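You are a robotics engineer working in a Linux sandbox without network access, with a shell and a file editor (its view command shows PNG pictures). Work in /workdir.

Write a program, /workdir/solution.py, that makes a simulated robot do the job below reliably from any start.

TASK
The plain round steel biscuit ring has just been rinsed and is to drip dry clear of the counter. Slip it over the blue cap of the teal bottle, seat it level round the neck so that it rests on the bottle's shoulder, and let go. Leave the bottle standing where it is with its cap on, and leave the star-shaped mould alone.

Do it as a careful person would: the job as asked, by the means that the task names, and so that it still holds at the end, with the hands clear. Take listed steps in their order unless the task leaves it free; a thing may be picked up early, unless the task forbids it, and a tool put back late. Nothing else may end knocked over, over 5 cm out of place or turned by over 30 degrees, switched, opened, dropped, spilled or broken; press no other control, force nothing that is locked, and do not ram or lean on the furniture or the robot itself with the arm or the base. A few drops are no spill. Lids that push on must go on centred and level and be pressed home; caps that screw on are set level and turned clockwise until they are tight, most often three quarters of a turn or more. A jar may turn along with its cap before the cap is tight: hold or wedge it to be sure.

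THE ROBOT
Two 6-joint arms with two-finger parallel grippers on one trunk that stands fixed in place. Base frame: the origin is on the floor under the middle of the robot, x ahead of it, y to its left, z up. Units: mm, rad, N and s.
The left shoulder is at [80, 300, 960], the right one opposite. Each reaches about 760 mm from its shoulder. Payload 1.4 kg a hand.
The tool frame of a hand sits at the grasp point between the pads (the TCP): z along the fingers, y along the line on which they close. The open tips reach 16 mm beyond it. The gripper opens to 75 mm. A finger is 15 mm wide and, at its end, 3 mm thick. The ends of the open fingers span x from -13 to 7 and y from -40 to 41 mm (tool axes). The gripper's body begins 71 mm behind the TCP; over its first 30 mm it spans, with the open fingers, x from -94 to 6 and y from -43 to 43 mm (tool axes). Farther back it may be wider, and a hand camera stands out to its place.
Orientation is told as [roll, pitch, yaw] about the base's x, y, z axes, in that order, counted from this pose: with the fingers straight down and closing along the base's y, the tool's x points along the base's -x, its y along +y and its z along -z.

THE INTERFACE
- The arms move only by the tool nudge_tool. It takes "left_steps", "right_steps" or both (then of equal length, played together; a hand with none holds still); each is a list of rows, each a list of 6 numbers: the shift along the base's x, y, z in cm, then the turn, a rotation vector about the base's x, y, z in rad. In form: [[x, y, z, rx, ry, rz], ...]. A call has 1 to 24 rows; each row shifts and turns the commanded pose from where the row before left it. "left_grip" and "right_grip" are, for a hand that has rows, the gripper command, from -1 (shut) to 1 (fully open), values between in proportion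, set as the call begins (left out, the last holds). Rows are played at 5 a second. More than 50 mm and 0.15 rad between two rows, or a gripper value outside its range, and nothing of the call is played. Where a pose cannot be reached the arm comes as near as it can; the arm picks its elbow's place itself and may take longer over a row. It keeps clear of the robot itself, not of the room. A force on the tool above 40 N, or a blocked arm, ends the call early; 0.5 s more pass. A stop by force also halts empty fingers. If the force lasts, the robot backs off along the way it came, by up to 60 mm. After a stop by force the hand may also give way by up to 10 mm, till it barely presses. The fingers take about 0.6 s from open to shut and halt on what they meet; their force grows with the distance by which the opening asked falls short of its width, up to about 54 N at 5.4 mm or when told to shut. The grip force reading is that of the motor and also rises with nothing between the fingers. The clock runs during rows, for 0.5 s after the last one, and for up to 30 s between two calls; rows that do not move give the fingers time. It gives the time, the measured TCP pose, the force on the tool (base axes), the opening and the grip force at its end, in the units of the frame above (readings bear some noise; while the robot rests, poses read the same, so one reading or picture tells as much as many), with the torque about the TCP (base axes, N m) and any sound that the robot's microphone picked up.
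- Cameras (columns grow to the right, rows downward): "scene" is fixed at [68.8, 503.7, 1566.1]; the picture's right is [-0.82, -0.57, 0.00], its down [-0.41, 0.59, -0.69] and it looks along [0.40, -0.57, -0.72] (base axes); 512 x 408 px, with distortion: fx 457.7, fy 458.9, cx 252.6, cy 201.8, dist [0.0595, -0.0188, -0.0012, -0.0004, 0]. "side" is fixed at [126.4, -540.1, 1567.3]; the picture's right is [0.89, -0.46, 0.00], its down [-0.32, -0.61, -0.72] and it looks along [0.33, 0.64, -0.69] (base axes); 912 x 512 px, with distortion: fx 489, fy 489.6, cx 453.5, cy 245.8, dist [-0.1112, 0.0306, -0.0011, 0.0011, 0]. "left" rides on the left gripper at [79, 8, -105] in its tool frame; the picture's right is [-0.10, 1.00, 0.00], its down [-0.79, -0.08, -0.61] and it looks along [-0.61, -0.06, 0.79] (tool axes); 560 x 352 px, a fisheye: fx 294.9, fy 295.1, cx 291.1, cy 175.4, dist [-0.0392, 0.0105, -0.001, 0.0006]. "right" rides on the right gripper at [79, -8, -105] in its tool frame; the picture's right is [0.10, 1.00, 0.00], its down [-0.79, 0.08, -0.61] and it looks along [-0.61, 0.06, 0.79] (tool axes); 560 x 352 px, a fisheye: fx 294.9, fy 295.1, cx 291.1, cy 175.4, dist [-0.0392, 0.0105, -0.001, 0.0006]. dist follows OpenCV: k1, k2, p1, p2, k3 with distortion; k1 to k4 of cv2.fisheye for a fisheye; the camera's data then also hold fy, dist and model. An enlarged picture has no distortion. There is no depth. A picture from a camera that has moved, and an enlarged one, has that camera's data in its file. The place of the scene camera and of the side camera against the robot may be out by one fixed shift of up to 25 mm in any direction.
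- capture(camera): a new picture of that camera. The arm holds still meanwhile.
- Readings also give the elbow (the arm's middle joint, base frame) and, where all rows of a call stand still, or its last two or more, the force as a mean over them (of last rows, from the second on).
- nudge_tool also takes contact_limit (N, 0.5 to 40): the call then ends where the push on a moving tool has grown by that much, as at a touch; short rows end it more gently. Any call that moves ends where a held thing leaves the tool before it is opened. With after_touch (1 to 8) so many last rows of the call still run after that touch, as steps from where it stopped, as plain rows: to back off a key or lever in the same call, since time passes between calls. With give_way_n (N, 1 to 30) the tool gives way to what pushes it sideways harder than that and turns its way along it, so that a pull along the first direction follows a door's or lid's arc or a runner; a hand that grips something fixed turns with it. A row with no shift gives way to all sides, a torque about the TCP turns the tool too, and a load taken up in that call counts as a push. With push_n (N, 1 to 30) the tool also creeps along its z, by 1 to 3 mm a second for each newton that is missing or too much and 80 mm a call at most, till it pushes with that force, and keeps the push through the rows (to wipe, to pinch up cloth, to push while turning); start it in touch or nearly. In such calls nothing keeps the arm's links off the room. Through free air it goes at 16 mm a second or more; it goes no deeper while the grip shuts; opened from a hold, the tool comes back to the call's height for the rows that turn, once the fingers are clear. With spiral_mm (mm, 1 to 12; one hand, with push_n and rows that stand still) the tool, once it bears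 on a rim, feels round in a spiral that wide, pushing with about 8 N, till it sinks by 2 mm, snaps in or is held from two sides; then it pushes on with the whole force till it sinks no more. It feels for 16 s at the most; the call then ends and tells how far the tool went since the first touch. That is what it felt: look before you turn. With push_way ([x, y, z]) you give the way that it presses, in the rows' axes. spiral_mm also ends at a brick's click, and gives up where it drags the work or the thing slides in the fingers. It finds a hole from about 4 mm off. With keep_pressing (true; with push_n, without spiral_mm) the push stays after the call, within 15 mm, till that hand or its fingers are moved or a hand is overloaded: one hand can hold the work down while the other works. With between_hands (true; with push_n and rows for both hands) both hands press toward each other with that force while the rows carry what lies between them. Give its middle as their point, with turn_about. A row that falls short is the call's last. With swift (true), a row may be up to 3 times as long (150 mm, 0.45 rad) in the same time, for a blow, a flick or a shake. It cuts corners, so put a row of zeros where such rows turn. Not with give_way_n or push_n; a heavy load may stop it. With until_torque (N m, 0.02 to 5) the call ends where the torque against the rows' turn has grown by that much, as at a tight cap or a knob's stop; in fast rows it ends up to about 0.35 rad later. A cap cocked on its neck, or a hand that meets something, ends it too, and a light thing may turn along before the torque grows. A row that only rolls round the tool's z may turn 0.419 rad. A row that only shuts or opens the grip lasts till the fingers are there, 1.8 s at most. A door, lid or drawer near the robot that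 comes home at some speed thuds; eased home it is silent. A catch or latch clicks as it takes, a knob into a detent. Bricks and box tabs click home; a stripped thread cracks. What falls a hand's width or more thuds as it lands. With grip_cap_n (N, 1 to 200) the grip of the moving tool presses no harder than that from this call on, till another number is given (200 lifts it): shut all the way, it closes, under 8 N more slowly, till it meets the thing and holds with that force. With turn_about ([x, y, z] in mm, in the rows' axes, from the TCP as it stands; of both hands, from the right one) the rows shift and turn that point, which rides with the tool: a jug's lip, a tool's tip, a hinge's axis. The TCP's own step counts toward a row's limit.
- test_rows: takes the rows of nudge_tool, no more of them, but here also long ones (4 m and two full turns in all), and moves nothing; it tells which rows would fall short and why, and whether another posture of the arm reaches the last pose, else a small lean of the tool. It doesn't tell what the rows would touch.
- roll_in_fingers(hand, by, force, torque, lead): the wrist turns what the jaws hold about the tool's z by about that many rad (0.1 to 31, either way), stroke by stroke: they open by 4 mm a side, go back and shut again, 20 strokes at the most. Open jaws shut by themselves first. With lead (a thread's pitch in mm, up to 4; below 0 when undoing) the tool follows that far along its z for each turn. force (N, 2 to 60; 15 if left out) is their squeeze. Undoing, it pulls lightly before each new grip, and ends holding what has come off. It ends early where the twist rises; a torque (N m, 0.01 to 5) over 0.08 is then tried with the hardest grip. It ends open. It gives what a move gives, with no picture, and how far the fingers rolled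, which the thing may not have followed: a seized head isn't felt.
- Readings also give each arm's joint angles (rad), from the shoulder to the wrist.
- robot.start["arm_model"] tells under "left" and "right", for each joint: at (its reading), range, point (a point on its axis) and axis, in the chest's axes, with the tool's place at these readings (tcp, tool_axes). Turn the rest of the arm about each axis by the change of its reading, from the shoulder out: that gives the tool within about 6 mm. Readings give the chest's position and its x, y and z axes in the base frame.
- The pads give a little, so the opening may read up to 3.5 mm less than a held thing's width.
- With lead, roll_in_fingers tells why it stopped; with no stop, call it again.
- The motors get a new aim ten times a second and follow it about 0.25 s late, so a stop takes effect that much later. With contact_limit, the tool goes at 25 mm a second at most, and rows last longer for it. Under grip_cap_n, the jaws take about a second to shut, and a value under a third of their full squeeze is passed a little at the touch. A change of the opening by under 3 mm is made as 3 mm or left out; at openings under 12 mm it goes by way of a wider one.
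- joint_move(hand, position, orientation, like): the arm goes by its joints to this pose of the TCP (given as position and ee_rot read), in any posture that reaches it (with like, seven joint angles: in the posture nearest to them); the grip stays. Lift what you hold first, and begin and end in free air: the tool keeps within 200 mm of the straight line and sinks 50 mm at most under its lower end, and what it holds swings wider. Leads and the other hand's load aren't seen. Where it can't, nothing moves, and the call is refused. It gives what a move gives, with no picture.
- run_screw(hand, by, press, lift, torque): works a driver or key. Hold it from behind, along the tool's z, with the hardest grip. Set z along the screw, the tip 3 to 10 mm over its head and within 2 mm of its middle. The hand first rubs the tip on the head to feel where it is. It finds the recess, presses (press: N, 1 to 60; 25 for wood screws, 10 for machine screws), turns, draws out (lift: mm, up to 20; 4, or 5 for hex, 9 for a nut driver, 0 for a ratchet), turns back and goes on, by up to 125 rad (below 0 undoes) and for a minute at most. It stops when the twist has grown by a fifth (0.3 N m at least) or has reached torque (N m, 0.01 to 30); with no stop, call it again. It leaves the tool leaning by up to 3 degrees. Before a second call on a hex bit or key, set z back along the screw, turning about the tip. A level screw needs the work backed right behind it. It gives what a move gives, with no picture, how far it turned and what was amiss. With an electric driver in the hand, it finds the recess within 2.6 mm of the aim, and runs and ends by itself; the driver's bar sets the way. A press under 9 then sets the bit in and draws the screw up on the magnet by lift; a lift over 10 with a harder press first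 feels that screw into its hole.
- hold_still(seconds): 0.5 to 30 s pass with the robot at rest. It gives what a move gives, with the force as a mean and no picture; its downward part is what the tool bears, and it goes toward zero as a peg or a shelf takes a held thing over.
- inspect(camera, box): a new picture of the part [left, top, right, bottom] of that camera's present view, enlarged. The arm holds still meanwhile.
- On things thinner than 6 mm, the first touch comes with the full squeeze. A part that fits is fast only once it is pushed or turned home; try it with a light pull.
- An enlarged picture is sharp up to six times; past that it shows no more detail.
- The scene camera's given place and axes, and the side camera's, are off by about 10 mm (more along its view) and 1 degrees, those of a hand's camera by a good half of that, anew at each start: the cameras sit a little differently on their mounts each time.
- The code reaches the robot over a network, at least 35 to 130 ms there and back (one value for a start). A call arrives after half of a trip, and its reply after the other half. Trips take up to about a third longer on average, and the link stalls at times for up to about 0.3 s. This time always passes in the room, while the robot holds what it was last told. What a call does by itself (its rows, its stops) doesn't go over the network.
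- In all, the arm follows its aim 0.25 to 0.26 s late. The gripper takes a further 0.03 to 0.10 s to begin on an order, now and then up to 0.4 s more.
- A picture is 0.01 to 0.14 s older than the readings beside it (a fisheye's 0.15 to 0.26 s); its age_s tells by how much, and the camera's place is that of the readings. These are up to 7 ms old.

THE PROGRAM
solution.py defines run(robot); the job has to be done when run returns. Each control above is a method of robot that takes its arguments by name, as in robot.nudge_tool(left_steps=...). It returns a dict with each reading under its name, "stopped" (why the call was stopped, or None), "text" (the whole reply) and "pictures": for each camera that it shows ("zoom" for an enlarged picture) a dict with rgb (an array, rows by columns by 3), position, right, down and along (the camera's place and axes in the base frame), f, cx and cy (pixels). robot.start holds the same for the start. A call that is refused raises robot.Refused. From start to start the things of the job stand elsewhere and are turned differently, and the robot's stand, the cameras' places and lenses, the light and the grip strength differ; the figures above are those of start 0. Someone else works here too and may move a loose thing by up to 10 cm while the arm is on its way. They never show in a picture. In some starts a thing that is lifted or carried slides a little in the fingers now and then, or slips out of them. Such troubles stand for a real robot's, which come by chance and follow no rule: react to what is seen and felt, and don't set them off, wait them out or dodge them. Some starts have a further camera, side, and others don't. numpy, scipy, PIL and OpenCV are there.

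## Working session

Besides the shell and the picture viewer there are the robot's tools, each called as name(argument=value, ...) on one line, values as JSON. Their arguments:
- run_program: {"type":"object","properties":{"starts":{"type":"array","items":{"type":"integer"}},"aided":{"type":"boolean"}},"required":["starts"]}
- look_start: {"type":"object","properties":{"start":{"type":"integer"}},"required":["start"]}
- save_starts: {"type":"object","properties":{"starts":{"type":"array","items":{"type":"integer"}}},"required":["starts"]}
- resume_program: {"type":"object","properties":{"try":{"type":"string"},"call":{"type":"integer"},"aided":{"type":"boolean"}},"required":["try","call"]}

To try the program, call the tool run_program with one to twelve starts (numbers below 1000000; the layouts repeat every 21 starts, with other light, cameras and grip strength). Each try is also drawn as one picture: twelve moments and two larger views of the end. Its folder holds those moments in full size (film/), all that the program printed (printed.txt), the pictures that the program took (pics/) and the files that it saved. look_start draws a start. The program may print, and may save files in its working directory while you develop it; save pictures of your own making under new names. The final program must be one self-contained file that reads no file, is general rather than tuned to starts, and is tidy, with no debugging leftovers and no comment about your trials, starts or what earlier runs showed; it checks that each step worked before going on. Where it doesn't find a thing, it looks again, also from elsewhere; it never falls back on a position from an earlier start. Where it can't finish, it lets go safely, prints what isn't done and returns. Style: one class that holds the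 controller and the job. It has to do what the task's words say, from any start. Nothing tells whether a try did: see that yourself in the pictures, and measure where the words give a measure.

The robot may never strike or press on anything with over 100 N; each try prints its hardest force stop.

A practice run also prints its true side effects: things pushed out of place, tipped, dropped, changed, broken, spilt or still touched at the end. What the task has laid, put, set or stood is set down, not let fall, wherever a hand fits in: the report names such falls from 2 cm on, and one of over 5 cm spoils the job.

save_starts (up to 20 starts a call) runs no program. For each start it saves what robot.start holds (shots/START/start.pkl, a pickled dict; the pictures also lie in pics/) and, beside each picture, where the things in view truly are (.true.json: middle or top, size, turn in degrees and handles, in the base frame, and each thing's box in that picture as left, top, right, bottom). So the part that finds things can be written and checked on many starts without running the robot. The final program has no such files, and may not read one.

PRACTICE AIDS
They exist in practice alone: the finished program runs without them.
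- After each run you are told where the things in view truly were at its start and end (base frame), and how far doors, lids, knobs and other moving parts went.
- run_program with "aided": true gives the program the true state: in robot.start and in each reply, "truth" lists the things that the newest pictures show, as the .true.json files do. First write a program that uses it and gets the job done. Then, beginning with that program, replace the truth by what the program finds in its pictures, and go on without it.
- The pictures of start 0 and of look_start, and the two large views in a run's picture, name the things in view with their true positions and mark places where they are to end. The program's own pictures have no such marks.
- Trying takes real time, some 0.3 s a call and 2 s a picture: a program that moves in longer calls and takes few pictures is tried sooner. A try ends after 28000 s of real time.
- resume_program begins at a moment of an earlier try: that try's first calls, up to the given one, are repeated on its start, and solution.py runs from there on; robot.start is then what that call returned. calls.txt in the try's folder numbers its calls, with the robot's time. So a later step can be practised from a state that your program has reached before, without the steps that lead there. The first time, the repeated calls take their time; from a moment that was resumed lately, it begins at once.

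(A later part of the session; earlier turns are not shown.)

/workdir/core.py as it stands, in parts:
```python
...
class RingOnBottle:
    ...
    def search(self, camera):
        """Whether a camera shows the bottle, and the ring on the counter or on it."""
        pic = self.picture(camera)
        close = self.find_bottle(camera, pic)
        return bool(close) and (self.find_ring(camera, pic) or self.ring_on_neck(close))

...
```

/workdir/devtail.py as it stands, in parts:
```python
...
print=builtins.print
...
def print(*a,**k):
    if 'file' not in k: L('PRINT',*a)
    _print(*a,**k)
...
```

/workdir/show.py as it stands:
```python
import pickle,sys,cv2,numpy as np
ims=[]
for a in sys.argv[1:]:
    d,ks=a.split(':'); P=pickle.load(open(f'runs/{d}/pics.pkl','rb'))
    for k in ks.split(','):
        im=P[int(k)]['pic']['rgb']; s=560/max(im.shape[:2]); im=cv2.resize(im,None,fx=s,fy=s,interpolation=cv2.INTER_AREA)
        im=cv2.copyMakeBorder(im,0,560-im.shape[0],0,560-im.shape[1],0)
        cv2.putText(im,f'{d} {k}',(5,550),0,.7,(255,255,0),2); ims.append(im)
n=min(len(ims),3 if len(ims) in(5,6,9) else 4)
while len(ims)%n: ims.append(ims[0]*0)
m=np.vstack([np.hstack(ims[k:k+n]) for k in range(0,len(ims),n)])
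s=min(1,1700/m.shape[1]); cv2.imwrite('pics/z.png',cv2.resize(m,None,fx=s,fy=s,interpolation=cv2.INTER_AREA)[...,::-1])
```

```bash
cd /workdir && sed -n '/EMULATED/,$p' runs/018_start22/log.txt | cut -c1-150 | head -60; for d in runs/020*; do echo $d; sed -n '/STAR 0/,$p' $d/log.txt | grep -- '-> q' | awk '{printf $3" "}'; echo; done; grep -B3 -A2 '581.6    5.1\|581.6   5.1' runs/019_start27/log.txt | cut -c1-150 | head
```

```text
EMULATED DROP
  TEXT heard: thud
PRINT Setback: emulated slip
[22] withdraw t=37.0
[23] release t=38.6
[24] stand_back t=40.5
[25]  to [ 440.   299.9 1120. ] tilt 35.0 err [-1.4  2.3 -0.1] [ 0.2 -0.1 -0. ] F [1.4, 0.2, -1.9] w 74.8
[25] survey t=43.6
[26]  pic#11 scene  true ring [ 561.   97. 1047.] cap [ 530.  170. 1019.]
[27]  pic#12 scene zoom true ring [ 561.   97. 1047.] cap [ 530.  170. 1019.]
    fit cap [522.1 199.2 988.4] err [ -7.9  29.2 -30.6] ax [-0.3  0.9] true 0 q 0.85
    fit cap [519.8 194.3 992.4] err [-10.2  24.3 -26.6] ax [-0.4  0.9] true 0 q 0.74
    fit ring [518.9 199.4 971.1] err [-42.1 102.4 -75.9] ax [-0.7  1.8] true 8 q 0.33
      -> q 0.18
    fit ring [518.  197.1 972.8] err [-43.  100.1 -74.2] ax [-2.2  2.4] true 8 q 0.33
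      -> q 0.22
[28]  pic#13 scene zoom true ring [ 561.   97. 1047.] cap [ 530.  170. 1019.]
    fit ring [555.4 114.3 891.6] err [  -5.6   17.3 -155.4] ax [0.3 0.9] true 8 q 0.73
      -> q 0.73
    fit ring [555.6 114.8 891.1] err [  -5.4   17.8 -155.9] ax [0.3 0.9] true 8 q 0.74
      -> q 0.74
plan left 49 50 True
[28] search_from_hand t=43.6
[28] stand_back t=43.6
[29]  to [ 423.5  189.3 1120. ] tilt 35.0 err [-0.7  0.8 -0.7] [-0.   0.3  0.1] F [-4.2, 1.7, -4.3] w 74.8
[30]  pic#14 left zoom camoff [  78.7    7.6 -105.2] true ring [ 561.   97. 1047.] cap [ 530.  170. 1019.]
[31]  pic#15 left  camoff [  78.7    7.6 -105.2] true ring [ 561.   97. 1047.] cap [ 530.  170. 1019.]
[32]  pic#16 left zoom camoff [  78.7    7.6 -105.2] true ring [ 561.   97. 1047.] cap [ 530.  170. 1019.]
    fit cap [ 539.8  163.9 1022.1] err [ 9.8 -6.1  3.1] ax [-0.1 -0.2] true 0 q 0.69
    fit cap [ 535.2  165.3 1025.3] err [ 5.2 -4.7  6.3] ax [ 0.4 -0.3] true 0 q 0.87
    fit ring [ 539.5  163.7 1005.8] err [-21.5  66.7 -41.2] ax [-2.3 -1.6] true 8 q 0.40
      -> q 0.17
    fit ring [ 539.1  171.6 1004.8] err [-21.9  74.6 -42.2] ax [30.4 -6.7] true 8 q 0.41
      -> q 0.12
[33]  pic#17 left zoom camoff [  78.5    7.7 -105.2] true ring [ 561.   97. 1047.] cap [ 530.  170. 1019.]
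    fit ring [618.4 -76.1 929.5] err [  57.4 -173.1 -117.5] ax [-1.  -0.2] true 8 q 0.38
      -> q 0.31
    fit ring [617.1 -75.1 928. ] err [  56.1 -172.1 -119. ] ax [1.1 0.2] true 8 q 0.37
      -> q 0.15
    fit ring [635.3 -90.4 909. ] err [  74.3 -187.4 -138. ] ax [-34.9  29.2] true 8 q 0.35
      -> q 0.35
    fit ring [613.5 -73.9 930.8] err [  52.5 -170.9 -116.2] ax [ -4.6 -17.3] true 8 q 0.36
      -> q 0.11
[34]  pic#18 left zoom camoff [  78.5    7.7 -105.2] true ring [ 561.   97. 1047.] cap [ 530.  170. 1019.]
    fit ring [571.   97.  917.6] err [  10.     0.  -129.4] ax [ 0.5 -0.6] true 8 q 0.40
      -> q 0.40
    fit ring [571.3  96.8 917.3] err [  10.3   -0.2 -129.7] ax [ 0.4 -0.7] true 8 q 0.41
      -> q 0.41
    fit ring [571.1  96.9 917.5] err [  10.1   -0.1 -129.5] ax [ 0.4 -0.7] true 8 q 0.41
      -> q 0.41
    fit ring [571.2  96.9 917.4] err [  10.2   -0.1 -129.6] ax [ 0.4 -0.7] true 8 q 0.41
      -> q 0.41
[35]  pic#19 left zoom camoff [  78.5    7.7 -105.3] true ring [ 561.   97. 1047.] cap [ 530.  170. 1019.]
    fit ring [661.  128.7 911.2] err [ 100.    31.7 -135.8] ax [ 0.8 -0.9] true 8 q 0.31
      -> q 0.31
    fit ring [642.8 130.1 932.1] err [  81.8   33.1 -114.9] ax [-11.5  17.5] true 8 q 0.33
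      -> q 0.33
[36]  pic#20 left zoom camoff [  78.5    7.7 -105.3] true ring [ 561.   97. 1047.] cap [ 530.  170. 1019.]
    fit ring [ 570.9 -333.1  907.4] err [   9.9 -430.1 -139.6] ax [-0.6  0. ] true 8 q 0.30
      -> q 0.09
runs/020_start24
0.13 0.13 0.33 0.46 0.39 0.44 0.12 0.47 
runs/020_start29
0.12 0.13 0.41 0.41 0.42 0.36 0.13 0.17 
runs/020_start3
0.14 0.13 0.14 0.43 0.44 0.26 0.15 0.16 
[41]  pic#22 left zoom camoff [  79.1    7.7 -105.2] true ring [ 580.   12. 1049.] cap [ 530.  120. 1019.]
    fit ring [581.5   5.1 917.9] err [   1.5   -6.9 -131.1] ax [0.7 0.1] true 12 q 0.85
      -> q 0.85
    fit ring [581.6   5.1 917.8] err [   1.6   -6.9 -131.2] ax [ 0.8 -0.1] true 12 q 0.87
      -> q 0.87
    bias [ 1.1  0.5 -0.7] mount [-0.7 -3.   7.9]
```

```bash
cd /workdir && sed -n '/EMULATED/,$p' runs/018_start22/log.txt | grep 'plan\|to \[\|q 0.[5-9]' | grep -v 'fit cap\|fit None\|-> q' | cut -c1-110 | head -24; python show.py 018_start22:18 >/dev/null 2>&1; cat t13.py | head -40
```

```text
[25]  to [ 440.   299.9 1120. ] tilt 35.0 err [-1.4  2.3 -0.1] [ 0.2 -0.1 -0. ] F [1.4, 0.2, -1.9] w 74.8
    fit ring [555.4 114.3 891.6] err [  -5.6   17.3 -155.4] ax [0.3 0.9] true 8 q 0.73
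    fit ring [555.6 114.8 891.1] err [  -5.4   17.8 -155.9] ax [0.3 0.9] true 8 q 0.74
plan left 49 50 True
[29]  to [ 423.5  189.3 1120. ] tilt 35.0 err [-0.7  0.8 -0.7] [-0.   0.3  0.1] F [-4.2, 1.7, -4.3] w 74.8
    fit ring [ 572.  -327.8  908.1] err [  11.  -424.8 -138.9] ax [ -0.8 -25.1] true 8 q 0.54
    fit ring [ 568.5 -323.3  910.3] err [   7.5 -420.3 -136.7] ax [ -0.8 -24.8] true 8 q 0.55
plan right 49 0 False
[37]  to [ 440.   299.9 1120. ] tilt 35.0 err [-3.3  0.4  0.6] [-0.   0.   0.2] F [-1.8, -0.2, -0.8] w 74.8
[38]  to [ 306.6 -298.   984.6] tilt 15.0 err [-0.1  0.3  0.2] [ 0.  -0.4  0.1] F [-0.5, -0.1, -1.8] w 75.1
[39]  to [ 406.9 -145.1 1120. ] tilt 35.0 err [0.3 1.  0.4] [ 0.1  0.2 -0.1] F [-1.5, -1.2, -3.0] w 75.1
    fit ring [576.  106.3 924.7] err [  15.     9.3 -122.3] ax [-0.6  0. ] true 8 q 0.72
    fit ring [576.  106.3 924.7] err [  15.     9.3 -122.3] ax [-0.6  0. ] true 8 q 0.73
plan right 49 24 False
[45]  to [ 440.  -300.1 1120. ] tilt 35.0 err [-2.5 -2.2  1.2] [-0.2  0.2  0. ] F [-3.6, 1.1, -2.0] w 75.1
[46]  to [ 421.4  182.4 1120. ] tilt 35.0 err [-2.9 -0.5  0. ] [-0.1  0.4 -0.4] F [-2.4, 1.3, -2.5] w 74.8
    fit ring [ 579.1 -341.9  906.4] err [  18.1 -438.9 -140.6] ax [ -1.2 -25.1] true 8 q 0.53
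    fit ring [ 574.5 -333.5  910.5] err [  13.5 -430.5 -136.5] ax [ -1.1 -25.1] true 8 q 0.53
plan left 41 0 False
[55]  to [ 440.   299.9 1120. ] tilt 35.0 err [0.  1.4 1.5] [ 0.1 -0.2  0.2] F [-4.2, 0.5, -3.7] w 74.8
[58]  to [ 440.   299.9 1120. ] tilt 35.0 err [ 0.5 -0.4  0.8] [-0.   0.   0.1] F [0.5, -0.2, 1.7] w 74.8
[61]  to [ 359.5   66.1 1120. ] tilt 35.0 err [-1.6  0.6 -3. ] [ 0.1  0.5 -0.4] F [-2.8, 2.0, -4.0] w 74.8
    fit ring [ 540.2  156.  1007.1] err [-20.8  59.  -39.9] ax [26.1 -1.2] true 8 q 0.59
    fit ring [572.9  87.1 919.3] err [  11.9   -9.9 -127.7] ax [0.2 0.5] true 8 q 0.83
import pickle,numpy as np,time
from core import *
class R: pass
r=R(); r.start=pickle.load(open('shots/0/start.pkl','rb'))
j=RingOnBottle(r)
lay={'A':((590,-10),(530,120)),'A1':((590,40),(530,170)),'B':((640,-110),(580,20)),'C':((640,140),(580,270))}
import collections
seen=collections.Counter()
import json,glob
for s in range(21):
    T=json.load(open(glob.glob(f'shots/{s}/pics/*scene.true.json')[0]))
    T=T if isinstance(T,list) else T.get('things',T)
    seen[tuple(tuple(t['centre'][:2]) for n in('round biscuit mould','hand gel bottle') for t in T if t['name']==n)]+=1
print(seen)
for n,(ring,top) in lay.items():
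  for what in 'rb':
    out=[]
    for d in (60,100):
      for a in range(0,360,45):
        o=d*np.array([np.cos(np.radians(a)),np.sin(np.radians(a)),0])
        j.ring=np.r_[ring,909.]+(o if what=='r' else 0); j.top=np.r_[top,1019.]+(o if what=='b' else 0)
        if np.linalg.norm((j.ring-j.top)[:2])<70: out.append('  .  '); continue
        ok=j.plan(HANDS); out.append(f"{j.hand[0]}{j.tilt}{'ok' if ok else 'XX'}")
    print(n,what,*out)
```

```bash
cd /workdir && python - <<'EOF'
import re,glob,numpy as np
# per picture in survey/pick before the grasp: qualities of the ring fits in order
rows=[]
for f in sorted(glob.glob('/workdir/runs/01[5679]*/log.txt')):
    L=open(f).read().split('\n'); phase='';cur=None
    for i,l in enumerate(L):
        m=re.match(r'\[\d+\] (survey|pick|grasp|check|slip_over)',l)
        if m: phase=m.group(1)
        if 'pic#' in l:
            cur=dict(f=f[14:26],phase=phase,cam=l.split()[2],q=[]); 
            if phase in('survey','pick'): rows.append(cur)
        if '-> q' in l and cur is not None:
            m=re.search(r'fit ring \[(.*?)\].*ax \[(.*?)\]',L[i-1])
            p=np.array(m.group(1).split(),float); a=np.array(m.group(2).split(),float)
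            cur['q'].append((float(l.split()[-1]),round(np.linalg.norm(a)),p))
for ph,cams in (('survey',('scene','side')),('survey',('left','right')),('pick',('left','right'))):
    R=[r for r in rows if r['phase']==ph and r['cam'] in cams and r['q'] and r['q'][0][2][2]<950]
    best=[max(r['q'],key=lambda x:x[0]) for r in R]
    acc=[(b[0],b[1],r['f'],len(r['q']),b[2]) for b,r in zip(best,R) if b[0]>0.5]
    print(ph,cams,len(R),'accepted',len(acc),np.percentile([a[0] for a in acc],[0,5,25,50,100]))
    for a in sorted(acc,key=lambda a:a[0])[:7]: print('   ',a)
EOF
```

```text
survey ('scene', 'side') 77 accepted 49 [0.52  0.678 0.73  0.77  0.88 ]
    (0.52, 1, '017_start106', 2, array([615.6,  33.4, 916.9]))
    (0.57, 7, '019_start31/', 6, array([521.7, 108.7, 985.6]))
    (0.67, 1, '017_start102', 2, array([608.6,   8.9, 878.2]))
    (0.69, 1, '017_start101', 2, array([598.4,  -8.7, 898.5]))
    (0.71, 2, '015_start15/', 2, array([605.6,  -8.1, 872.6]))
    (0.72, 1, '016_start22/', 2, array([578.8,  57.9, 888.5]))
    (0.72, 1, '019_start22/', 2, array([578.8,  57.9, 888.5]))
survey ('left', 'right') 126 accepted 63 [0.59  0.631 0.72  0.81  0.88 ]
    (0.59, 2, '016_start30/', 2, array([592.6, -30.1, 927.6]))
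    (0.59, 2, '019_start30/', 2, array([592.4, -29.9, 927.8]))
    (0.63, 1, '017_start101', 2, array([595.9,  -2.3, 909.7]))
    (0.63, 0, '019_start25/', 2, array([623.9, -22.1, 917.4]))
    (0.64, 9, '019_start31/', 4, array([533.5, 117.2, 992.2]))
    (0.65, 5, '015_start15/', 4, array([606.8, -24.5, 940.8]))
    (0.65, 2, '017_start111', 2, array([595. , -21.2, 922.6]))
pick ('left', 'right') 94 accepted 94 [0.63   0.6965 0.76   0.8    0.9   ]
    (0.63, 0, '019_start30/', 2, array([593.8, -13.6, 917.6]))
    (0.66, 0, '016_start30/', 2, array([594. , -14.1, 917.7]))
    (0.67, 0, '017_start101', 2, array([593.2, -12.8, 913.7]))
    (0.69, 0, '017_start110', 1, array([646.4, 137. , 907.2]))
    (0.69, 0, '019_start22/', 1, array([593.8,  33.5, 916. ]))
    (0.7, 1, '016_start31/', 3, array([594.3,  -9.3, 911.9]))
    (0.7, 0, '019_start25/', 2, array([594.9,  -8.9, 911.4]))
```

```bash
cd /workdir && cat build.sh && grep -n "def ring_in" -A45 job.py
```

```text
#!/bin/sh
cd /workdir
cat vis.py job.py > core.py
if [ "$1" = final ]; then cp core.py solution.py; else cat core.py devtail.py $2 > solution.py; fi
python -m py_compile solution.py && python -m pyflakes core.py 2>/dev/null; wc -l solution.py
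197:    def ring_in(pic, middle, span):
198-        """Middle and axis of the ring within span mm of a place in an enlarged picture, or None."""
199-        guesses = [middle] + [guess for likeness, guess in ring_guesses(pic, middle, (span, span), 3) if likeness > 0.2]
200-        for lean in (0.04, 0.25):
201-            centre, axis, quality = best_of(fit_ring(pic, guess, UP, 3, lean, 4) for guess in guesses)
202-            if quality > 0.5:
203-                return centre, axis
204-        return None
205-
206-    def ring_on_neck(self, pic):
207-        """Whether an enlarged picture shows the ring round the bottle's neck; notes its place if so."""
208-        centre, axis, quality = best_of(fit_ring(pic, self.top - depth * UP, UP, 3, lean)
209-                                        for depth, lean in ((SEAT_DEPTH, 0.05), (SEAT_DEPTH - 5, 0.25)))
210-        self.on_neck = quality > 0.5 and np.linalg.norm((centre - self.top)[:2]) < 15
211-        if self.on_neck:
212-            self.ring, self.ring_axis = centre, axis
213-        return self.on_neck
214-
215-    def find_bottle(self, camera, pic):
216-        """Search a picture for the bottle; gives an enlarged picture of it, or None."""
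217-        for _, guess in bottle_guesses(pic)[:2]:
218-            close = self.enlarge(camera, pic, guess - UP * BOTTLE_HEIGHT / 2, 100)
219-            found = self.bottle_in(close)
220-            if found:
221-                self.top, self.bottle_axis = found
222-                return close
223-        return None
224-
225-    def find_ring(self, camera, pic):
226-        """Search the counter, as far as the arms reach, for the ring."""
227-        level = self.top - (BOTTLE_HEIGHT - RING_HEIGHT / 2) * UP
228-        for _, guess in ring_guesses(pic, level * UP + WORK_MIDDLE, WORK_SPAN):
229-            found = self.ring_in(self.enlarge(camera, pic, guess, 70), guess, 25)
230-            if found:
231-                (self.ring, self.ring_axis), self.on_neck = found, False
232-                return True
233-        return False
234-
235-    def search(self, camera):
236-        """Whether a camera shows the bottle, and the ring on the counter or on it."""
237-        pic = self.picture(camera)
238-        close = self.find_bottle(camera, pic)
239-        return bool(close) and (self.find_ring(camera, pic) or self.ring_on_neck(close))
240-
241-    def search_from_hand(self):
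242-        """Whether the hand's camera, high before the counter and turned this way and that, shows both things."""
```

```bash
cd /workdir && cat job.py
```

```text
def attitude(azimuth, tilt):
    """Tool axes with the fingers tilted from straight down toward an azimuth, closing level."""
    return turn(azimuth * UP) @ turn([0, -np.radians(tilt), 0]) @ DOWN


def ahead(rotation):
    """The level direction in which the fingers point."""
    return unit(rotation[:, 2] * [1, 1, 0])


def degrees_off(axis, other=UP):
    return np.degrees(np.arccos(np.clip(axis @ other, -1, 1)))


class RingOnBottle:
    """Hangs the biscuit ring on the bottle's shoulder, steering by the hand's own camera."""

    def __init__(self, robot):
        self.robot = robot
        self.state = dict(robot.start)
        self.fixed_cameras = [name for name in ("scene", "side") if name in robot.start["pictures"]]
        self.models = {hand: {key: np.array(value, float) for key, value in robot.start["arm_model"][hand].items()}
                       for hand in HANDS}
        self.bias = {hand: np.eye(3) for hand in HANDS}  # from the tool's axes as read to the true ones
        self.mount = {hand: (np.zeros(3), 0.0) for hand in HANDS}  # the camera's shift, and how sure it is
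        self.aim = {hand: self.reading(hand) for hand in HANDS}
        self.hand, self.tilt, self.swing = HANDS[0], TILTS[0], 0.0
        self.top, self.bottle_axis = None, UP  # top: the middle of the cap's top
        self.ring, self.ring_axis = None, UP
        self.on_neck = False
        self.held = None  # the ring's middle and axis in the tool's frame
        self.taken_at = None

    # ----- the arm

    def reading(self, hand):
        """A hand's TCP and tool axes as the motors tell them."""
        rotation = Rotation.from_euler("xyz", self.state[hand + "_ee_rot"]).as_matrix() @ DOWN
        return np.array(self.state[hand + "_position"]), rotation

    def pose(self):
        """The working hand's TCP and its true tool axes."""
        tcp, rotation = self.reading(self.hand)
        return tcp, rotation @ self.bias[self.hand]

    def heading(self, point):
        """Azimuth of a point from the arm's first joint."""
        offset = point - self.models[self.hand]["point"][0] - self.state["chest position"]
        return np.arctan2(offset[1], offset[0])

    def forward(self, angles):
        """TCP, tool axes and Jacobian at these joint angles."""
        model, rotation, shift, axes, points = self.models[self.hand], np.eye(3), np.zeros(3), [], []
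        for axis, point, angle in zip(model["axis"], model["point"], angles - model["at"]):
            axes.append(rotation @ axis)
            points.append(rotation @ point + shift)
            rotation = rotation @ turn(axis * angle)
            shift = points[-1] - rotation @ point
        tcp = rotation @ model["tcp"] + shift
        jacobian = np.hstack([np.cross(axes, tcp - np.array(points)), LEVER * np.array(axes)]).T
        return tcp + self.state["chest position"], rotation @ model["tool_axes"].T, jacobian

    def inverse(self, tcp, rotation, angles=None):
        """Joint angles for a pose, and by how many mm they miss it."""
        if angles is None:
            angles = np.array(self.state[self.hand + "_joint angles"])
        for _ in range(40):
            at, axes, jacobian = self.forward(angles)
            miss = np.r_[tcp - at, LEVER * turn_of(rotation @ axes.T)]
            if np.linalg.norm(miss) < 0.02:
                break
            step = np.linalg.solve(jacobian.T @ jacobian + 25 * np.eye(7), jacobian.T @ miss)
            angles = np.clip(angles + step / max(1, np.abs(step).max() / 0.3), *self.models[self.hand]["range"].T)
        return angles, np.linalg.norm(miss)

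    def shortfall(self, tcp, rotation, spare):
        """By how many mm the arm misses a pose that is moved outward by a spare distance."""
        outward = turn(self.heading(tcp) * UP)[:, 0]
        return max(0.0, self.inverse(tcp + spare * outward, rotation @ self.bias[self.hand].T)[1] - 0.5)

    def play(self, poses, **options):
        """Send the commanded pose through these poses, in rows that are short enough."""
        rows, last = [], self.aim[self.hand]
        for pose in poses:
            row = np.r_[(pose[0] - last[0]) / 10, turn_of(pose[1] @ last[1].T)]
            parts = 1 + int(max(np.linalg.norm(row[:3]) / 4.8, np.linalg.norm(row[3:]) / 0.14))
            rows, last = rows + [(row / parts).tolist()] * parts, pose
        for first in range(0, len(rows), 24):
            self.state.update(self.robot.nudge_tool(**{self.hand + "_steps": rows[first:first + 24]}, **options))
            if self.state["stopped"]:
                self.aim[self.hand] = self.reading(self.hand)
                raise RuntimeError(self.state["stopped"])
        self.aim[self.hand] = last

    def glide(self, tcp, rotation, step):
        """One straight move, with each joint's command leading by what its friction holds back."""
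        start, start_rotation = self.reading(self.hand)
        swing = turn_of(rotation @ self.bias[self.hand].T @ start_rotation.T)
        angles = self.inverse(start, start_rotation)[0]
        lead = np.clip(self.inverse(*self.aim[self.hand], angles)[0] - angles, -LEAD_DOWN, LEAD_UP)
        count = int(np.ceil(max(0.1, np.linalg.norm(tcp - start) / step, np.linalg.norm(swing) / 0.09)))
        poses = []
        for share in np.arange(1, count + 1) / count:
            before = angles
            angles = self.inverse(start + share * (tcp - start), turn(share * swing) @ start_rotation, angles)[0]
            lead = np.select([angles - before > 1e-3, angles - before < -1e-3], [LEAD_UP, -LEAD_DOWN], lead)
            poses.append(self.forward(angles + lead)[:2])
        self.play(poses + poses[-1:] * 3)

    def move(self, tcp, rotation, within=None, step=30.0):
        """Go to a pose at step mm a row, and again while the TCP isn't within so many mm of it."""
        for _ in range(4 if within else 1):
            self.glide(tcp, rotation, step)
            if within and np.linalg.norm(self.pose()[0] - tcp) < within:
                break

    def bring(self, point, rotation, offset=np.zeros(3), **options):
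        """Bring a point of the tool's frame to a place, tilting the fingers out as far as the reach demands."""
        for extra in np.radians(np.arange(0, 21, 1.5)):
            tilted = turn(extra * np.cross(ahead(rotation), UP)) @ rotation
            if not self.shortfall(point - tilted @ offset, tilted, 4.0):
                return self.move(point - tilted @ offset, tilted, **options)
        raise RuntimeError("a place is out of reach")

    def wait(self, seconds):
        self.state.update(self.robot.hold_still(seconds=seconds))

    def set_grip(self, value, rows):
        self.play([self.aim[self.hand]] * rows, grip_cap_n=GRIP_FORCE, **{self.hand + "_grip": value})

    def stand_back(self, azimuth=0.0):
        """Raise the hand over everything on the counter and draw it in."""
        tcp, rotation = self.pose()
        height = self.state["chest position"][2] + 160
        if self.top is not None:
            height = max(height, self.top[2] + 80)
        if degrees_off(-rotation[:, 2]) < 10:
            self.move(tcp + 100 * UP, attitude(self.heading(tcp), 15))
        elif tcp[2] < height - 60:
            rise = height - 40 - tcp[2]
            self.bring(tcp + rise * (UP - 0.3 * ahead(rotation)), rotation)
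        rotation = attitude(azimuth, 35)
        base = self.models[self.hand]["point"][0] + self.state["chest position"]
        self.move(base * [1, 1, 0] + height * UP + 380 * ahead(rotation), rotation)

    # ----- the cameras

    def picture(self, camera, box=None):
        """A new picture; one from a hand has the camera's place corrected by what is known of its errors."""
        if box is None:
            pic = self.robot.capture(camera=camera)["pictures"][camera]
        else:
            pic = self.robot.inspect(camera=camera, box=box)["pictures"]["zoom"]
        pic = {**pic, **{key: np.array(pic[key], float) for key in ("position", "right", "down", "along")}}
        if camera in HANDS:
            tcp, rotation = self.reading(camera)
            mend = rotation @ self.bias[camera] @ rotation.T
            pic["position"] = tcp + mend @ (pic["position"] - tcp - rotation @ self.mount[camera][0])
            pic.update({key: mend @ pic[key] for key in ("right", "down", "along")})
        return pic

    def enlarge(self, camera, pic, point, size):
        """An enlarged picture of size mm to each side of a point."""
        middle = project(pic, point)
        half = max(20.0, size * pic["f"] / np.linalg.norm(point - pic["position"]))
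        box = np.clip([middle - half, middle + half], 0, pic["rgb"].shape[1::-1])
        return self.picture(camera, [int(edge) for edge in box.ravel()])

    def close_view(self):
        """An enlarged picture of the fingertips and what lies before them. Open ones calibrate the camera's place."""
        pic = self.picture(self.hand, CLOSE_BOX)
        shift, sure = self.mount[self.hand]
        width = self.state[self.hand + "_width"]
        if sure < 0.9 and width > 70:
            tcp, rotation = self.pose()
            outline = finger_outline(rotation, width)
            seen, _, quality = fit(pic, edge_image(pic), outline, tcp, rotation[:, 0], 4, 0.015, 2.5)
            if quality > max(sure, 0.62):
                self.mount[self.hand] = shift + (seen - tcp) @ rotation, quality
                pic["position"] = pic["position"] - (seen - tcp)
        return pic

    @staticmethod
    def bottle_in(pic):
        """Top of the bottle's cap and its axis in an enlarged picture, or None."""
        for _, guess in bottle_guesses(pic)[:2]:
            rough = fit(pic, colour_image(pic), bottle_outline, guess, UP, 3, 0.03, 4)
            fine = fit(pic, edge_image(pic), bottle_outline, *rough[:2], 2, 0.01, 3)
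            for top, axis, quality in (fine, rough):
                if quality > 0.5:
                    return top, axis
        return None

    @staticmethod
    def ring_in(pic, middle, span):
        """Middle and axis of the ring within span mm of a place in an enlarged picture, or None."""
        guesses = [middle] + [guess for likeness, guess in ring_guesses(pic, middle, (span, span), 3) if likeness > 0.2]
        for lean in (0.04, 0.25):
            centre, axis, quality = best_of(fit_ring(pic, guess, UP, 3, lean, 4) for guess in guesses)
            if quality > 0.5:
                return centre, axis
        return None

    def ring_on_neck(self, pic):
        """Whether an enlarged picture shows the ring round the bottle's neck; notes its place if so."""
        centre, axis, quality = best_of(fit_ring(pic, self.top - depth * UP, UP, 3, lean)
                                        for depth, lean in ((SEAT_DEPTH, 0.05), (SEAT_DEPTH - 5, 0.25)))
        self.on_neck = quality > 0.5 and np.linalg.norm((centre - self.top)[:2]) < 15
        if self.on_neck:
            self.ring, self.ring_axis = centre, axis
        return self.on_neck

    def find_bottle(self, camera, pic):
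        """Search a picture for the bottle; gives an enlarged picture of it, or None."""
        for _, guess in bottle_guesses(pic)[:2]:
            close = self.enlarge(camera, pic, guess - UP * BOTTLE_HEIGHT / 2, 100)
            found = self.bottle_in(close)
            if found:
                self.top, self.bottle_axis = found
                return close
        return None

    def find_ring(self, camera, pic):
        """Search the counter, as far as the arms reach, for the ring."""
        level = self.top - (BOTTLE_HEIGHT - RING_HEIGHT / 2) * UP
        for _, guess in ring_guesses(pic, level * UP + WORK_MIDDLE, WORK_SPAN):
            found = self.ring_in(self.enlarge(camera, pic, guess, 70), guess, 25)
            if found:
                (self.ring, self.ring_axis), self.on_neck = found, False
                return True
        return False

    def search(self, camera):
        """Whether a camera shows the bottle, and the ring on the counter or on it."""
        pic = self.picture(camera)
        close = self.find_bottle(camera, pic)
        return bool(close) and (self.find_ring(camera, pic) or self.ring_on_neck(close))

    def search_from_hand(self):
        """Whether the hand's camera, high before the counter and turned this way and that, shows both things."""
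        toward = self.heading(WORK_MIDDLE if self.ring is None else (self.ring + self.top) / 2)
        for azimuth in (toward, toward + 0.3, toward - 0.3):
            self.stand_back(azimuth)
            self.close_view()
            if self.search(self.hand):
                self.level_by(self.bottle_axis)
                return True
        return False

    def survey(self):
        """Find bottle and ring, roughly with a fixed camera and then with the hand that can best do the job."""
        if any(self.search(camera) for camera in self.fixed_cameras):
            self.plan(HANDS)
        first, second = sorted(HANDS, key=lambda hand: hand != self.hand)
        for hand, choice in ((first, HANDS), (second, [second]), (first, [first])):
            self.hand = hand
            if self.search_from_hand() and self.plan(choice) and self.hand == hand:
                return
            self.hand = hand
            self.stand_back()
        raise RuntimeError("the ring and the bottle were not both found within one hand's reach")

    def level_by(self, axis):
        """Take an axis that the hand's camera has seen as the true vertical, and correct all places by that."""
        if degrees_off(axis) > 12:
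            raise RuntimeError("the bottle isn't upright")
        tcp, rotation = self.reading(self.hand)
        mend = turn(np.cross(axis, UP))
        self.bias[self.hand] = rotation.T @ mend @ rotation @ self.bias[self.hand]
        self.top, self.ring = tcp + mend @ (self.top - tcp), tcp + mend @ (self.ring - tcp)
        self.bottle_axis, self.ring_axis = mend @ self.bottle_axis, mend @ self.ring_axis

    # ----- planning

    def grasp_pose(self):
        """The pose in which the pads lie against the ring's wall, on either side of it. Near the counter the hand
        has no room to follow more than a slight lean of the ring."""
        rotation = attitude(self.heading(self.ring) + self.swing, self.tilt)
        slant = np.cross(UP, self.ring_axis)
        lean = turn(slant if self.on_neck else slant / max(1, np.linalg.norm(slant) / 0.05))
        return self.ring + lean @ (GRASP_OVER * UP - GRASP_BEHIND * ahead(rotation)), lean @ rotation

    def clearance(self, tcp, rotation):
        """Least gap between the hand and the bottle."""
        offsets = tcp + HAND_SHAPE[:, :3] @ rotation.T - self.top
        wall = np.linalg.norm(offsets[:, :2], axis=1) - np.interp(-offsets[:, 2], *BODY.T)
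        return np.min(np.hypot(np.maximum(wall, 0), np.maximum(offsets[:, 2], 0)) - HAND_SHAPE[:, 3])

    def plan(self, hands):
        """Choose the hand, and how its fingers point, that best reaches ring and bottle and keeps off the bottle.
        Gives whether that will do."""
        options = []
        for self.hand in hands:
            for self.tilt in TILTS:
                rotation = attitude(self.heading(self.top), self.tilt)
                seat = self.top + (GRASP_OVER - SEAT_DEPTH) * UP - GRASP_BEHIND * ahead(rotation)
                to_seat = self.shortfall(seat, rotation, 15)
                for self.swing in SWINGS:
                    tcp, rotation = self.grasp_pose()
                    to_ring = self.shortfall(tcp, rotation, 10)
                    way_in = UP - 0.4 * ahead(rotation)
                    gap = min(self.clearance(tcp + rise * way_in, rotation) for rise in (0, 40, 80))
                    cost = (10 * to_ring + 5 * to_seat + 2 * max(0, 30 - gap) + 20 * max(0, 8 - gap)
                            + 20 * abs(self.swing) + (self.tilt - TILTS[0]) ** 2 / 10)
                    options.append((cost, self.hand, self.tilt, self.swing, to_ring < 8 and to_seat < 25 and gap > 0))
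        _, self.hand, self.tilt, self.swing, will_do = min(options)
        return will_do

    # ----- taking the ring

    def hover(self, back, rise, tilt):
        """Measure the ring anew from a place behind and over it."""
        tcp, rotation = self.grasp_pose()
        self.bring(tcp + rise * UP - back * ahead(rotation), attitude(self.heading(self.ring) + self.swing, tilt))
        found = self.ring_in(self.close_view(), self.ring, 45)
        if not found or np.linalg.norm(found[0] - self.ring) > 35:
            raise RuntimeError("the ring isn't where it was")
        self.ring, self.ring_axis = found
        if degrees_off(self.ring_axis) < 5:
            self.level_by(self.ring_axis)

    def measure_ring(self, centre, axis):
        """Measure the ring where it is expected, close before the camera. Gives the picture, with the ring marked
        as hiding what is behind it."""
        pic = self.close_view()
        fits = [fit_ring(pic, centre, axis, 3, 0.05)]
        if fits[0][2] < 0.7:
            fits += [fit_ring(pic, centre, axis, spread, lean) for spread, lean in ((6, 0.1), (5, 0.3))]
        centre, axis, quality = best_of(fits)
        if quality < 0.4:
            raise RuntimeError("the ring isn't seen at the fingers")
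        self.ring, self.ring_axis = centre, axis
        hidden = np.zeros(pic["rgb"].shape[:2], np.uint8)
        edges = project(pic, ring_outline(pic, centre, axis)[0])
        cv2.fillConvexPoly(hidden, cv2.convexHull(edges.astype(np.int32)), 255)
        return {**pic, "hidden": cv2.dilate(hidden, np.ones((13, 13), np.uint8))}

    def holds(self):
        return self.held is not None and 40 < self.state[self.hand + "_width"] < 58

    def sight_held(self):
        """Measure how the ring sits in the fingers; gives the picture."""
        if not self.holds():
            raise RuntimeError("the ring isn't in the fingers")
        tcp, rotation = self.pose()
        pic = self.measure_ring(tcp + rotation @ self.held[0], rotation @ self.held[1])
        self.held = (self.ring - tcp) @ rotation, self.ring_axis @ rotation
        return pic

    def grasp(self):
        """Bring the pads to either side of the ring and shut them."""
        for _ in range(4):
            self.bring(*self.grasp_pose(), within=2.0, step=10)
            self.measure_ring(self.ring, self.ring_axis)
            miss = np.linalg.norm(self.grasp_pose()[0] - self.pose()[0])
            if miss < 3.0:
                break
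        if miss > 7:
            raise RuntimeError("the fingers didn't get round the ring")
        self.set_grip(-1, 6)
        tcp, rotation = self.taken_at = self.pose()
        self.held = (self.ring - tcp) @ rotation, self.ring_axis @ rotation
        self.sight_held()

    def pick(self):
        """Lift the ring off the counter, higher than the bottle."""
        self.hover(50, 100, 38)
        self.hover(15, 40, self.tilt)
        self.grasp()
        self.top[2] = self.ring[2] - RING_HEIGHT / 2 + BOTTLE_HEIGHT
        self.bring(self.ring + (BOTTLE_HEIGHT + OVER_CAP - RING_HEIGHT / 2) * UP, self.pose()[1], self.held[0], step=20)

    def retake(self):
        """Take hold of the ring where it hangs askew on the bottle."""
        self.swing = 0.0
        tcp, rotation = self.grasp_pose()
        self.bring(tcp + 35 * UP - 15 * ahead(rotation), rotation)
        self.measure_ring(self.ring, self.ring_axis)
        self.grasp()

    # ----- at the bottle

    def stand_off(self):
        """Face the bottle with the open fingers a little behind and over its cap."""
        self.bring(self.top, attitude(self.heading(self.top), self.tilt), STAND_OFF)

    def bring_ring(self, point, **options):
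        """Bring the held ring's middle to a place on the bottle's axis, with the ring level."""
        rotation = attitude(self.heading(self.top), self.tilt)
        self.bring(point, turn(np.cross(rotation @ self.held[1], UP)) @ rotation, self.held[0], **options)

    def face_bottle(self):
        """Come over the bottle and measure it, following it if it has been moved; gives the picture."""
        for camera in (self.hand, self.hand, *self.fixed_cameras, self.hand):
            if self.held:
                self.bring_ring(self.top + OVER_CAP * UP)
                pic = self.sight_held()
            else:
                self.stand_off()
                pic = self.close_view()
            found = self.bottle_in(pic)
            if found and np.linalg.norm(found[0] - self.top) < 30:
                self.top, self.bottle_axis = found
                return pic
            height = self.top[2]
            self.find_bottle(camera, self.picture(camera))
            self.top[2] = max(height, self.top[2])
        raise RuntimeError("the bottle isn't where it was")

    def lie(self):
        """How far the ring is off the bottle's axis, its depth under the cap's top and its tilt."""
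        offset, axis = self.top - self.ring, self.bottle_axis
        return np.linalg.norm(np.cross(offset, axis)), offset @ axis, degrees_off(self.ring_axis, axis)

    def carry(self, depth, **options):
        """Bring the ring, level, onto the bottle's axis at a depth under the cap's top; gives how it then lies."""
        self.level_by(self.bottle_axis)
        self.bring_ring(self.top - depth * UP, **options)
        pic = self.sight_held()
        *found, quality = fit(pic, edge_image(pic), bottle_outline, self.top, UP, 3, 0.01)
        if quality < 0.5:
            found = self.bottle_in(pic)
            if not found:
                raise RuntimeError("the bottle isn't seen behind the ring")
        self.top, self.bottle_axis = found
        return self.lie()

    def slip_over(self):
        """Centre the ring over the cap."""
        self.face_bottle()
        for _ in range(4):
            if self.carry(-20, within=3.0)[0] < 5:
                return
        raise RuntimeError("the ring couldn't be centred over the cap")

    def seat(self):
        """Lower the ring round the neck, true it there, press it lightly onto the shoulder and let go."""
        for _ in range(4):
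            off, _, tilt = self.carry(SEAT_DEPTH - 8, within=2.0, step=10)
            if off < 2.5 and tilt < 2:
                break
        for press in (4, 7, 10, 13):
            off, depth, tilt = self.carry(SEAT_DEPTH + press, step=4)
            if depth > SEAT_DEPTH - 0.8:
                break
        if depth < SEAT_DEPTH - 8 or off > 10:
            raise RuntimeError("the ring didn't go down onto the shoulder")
        self.release()

    def release(self):
        self.held = None
        self.set_grip(1, 4)

    def check(self):
        """Draw the hand off, give the ring time to settle and see whether it lies level on the shoulder."""
        self.stand_off()
        self.wait(5)
        if not self.ring_on_neck(self.face_bottle()):
            raise RuntimeError("the ring isn't on the bottle")
        _, depth, tilt = self.lie()
        return depth > SEAT_DEPTH - 4 and tilt < 4

    # ----- the job

    def attempt(self):
        """One go at the job, from wherever the ring is."""
        self.survey()
        if self.on_neck:
            self.check()
        else:
            self.pick()
            self.slip_over()
        for _ in range(4):
            if not self.held:
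                self.retake()
            self.seat()
            if self.check():
                return
        raise RuntimeError("the ring hangs askew on the bottle")

    def withdraw(self):
        """Set the ring down where it was taken if it is still held, open the fingers and clear the hand."""
        self.wait(1)
        if self.holds() and np.linalg.norm(self.pose()[0] - self.taken_at[0]) > 8:
            tcp, rotation = self.taken_at
            self.bring(self.pose()[0] + 45 * UP, self.pose()[1], step=10)
            self.stand_back(self.heading(tcp))
            self.bring(tcp + 60 * UP, rotation)
            self.bring(tcp, rotation, step=8)
        self.release()
        self.stand_back()

    def succeeds(self, step):
        """Run a step; a setback in it is printed and gives False."""
        try:
            step()
        except (RuntimeError, self.robot.Refused) as setback:
            print("Setback:", setback)
            return False
        return True

    def run(self):
        """Attempt the job till it is done, clearing the hand after each go, and print how it ended."""
        for _ in range(6):
            seated = self.succeeds(self.attempt)
            if not any(self.succeeds(self.withdraw) for _ in range(3)):
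                print("Not done: the hand isn't clear.")
                break
            if seated:
                break
        print("The ring rests level on the bottle's shoulder." if seated else "Not done: the ring isn't seated level.")


def run(robot):
    RingOnBottle(robot).run()
```

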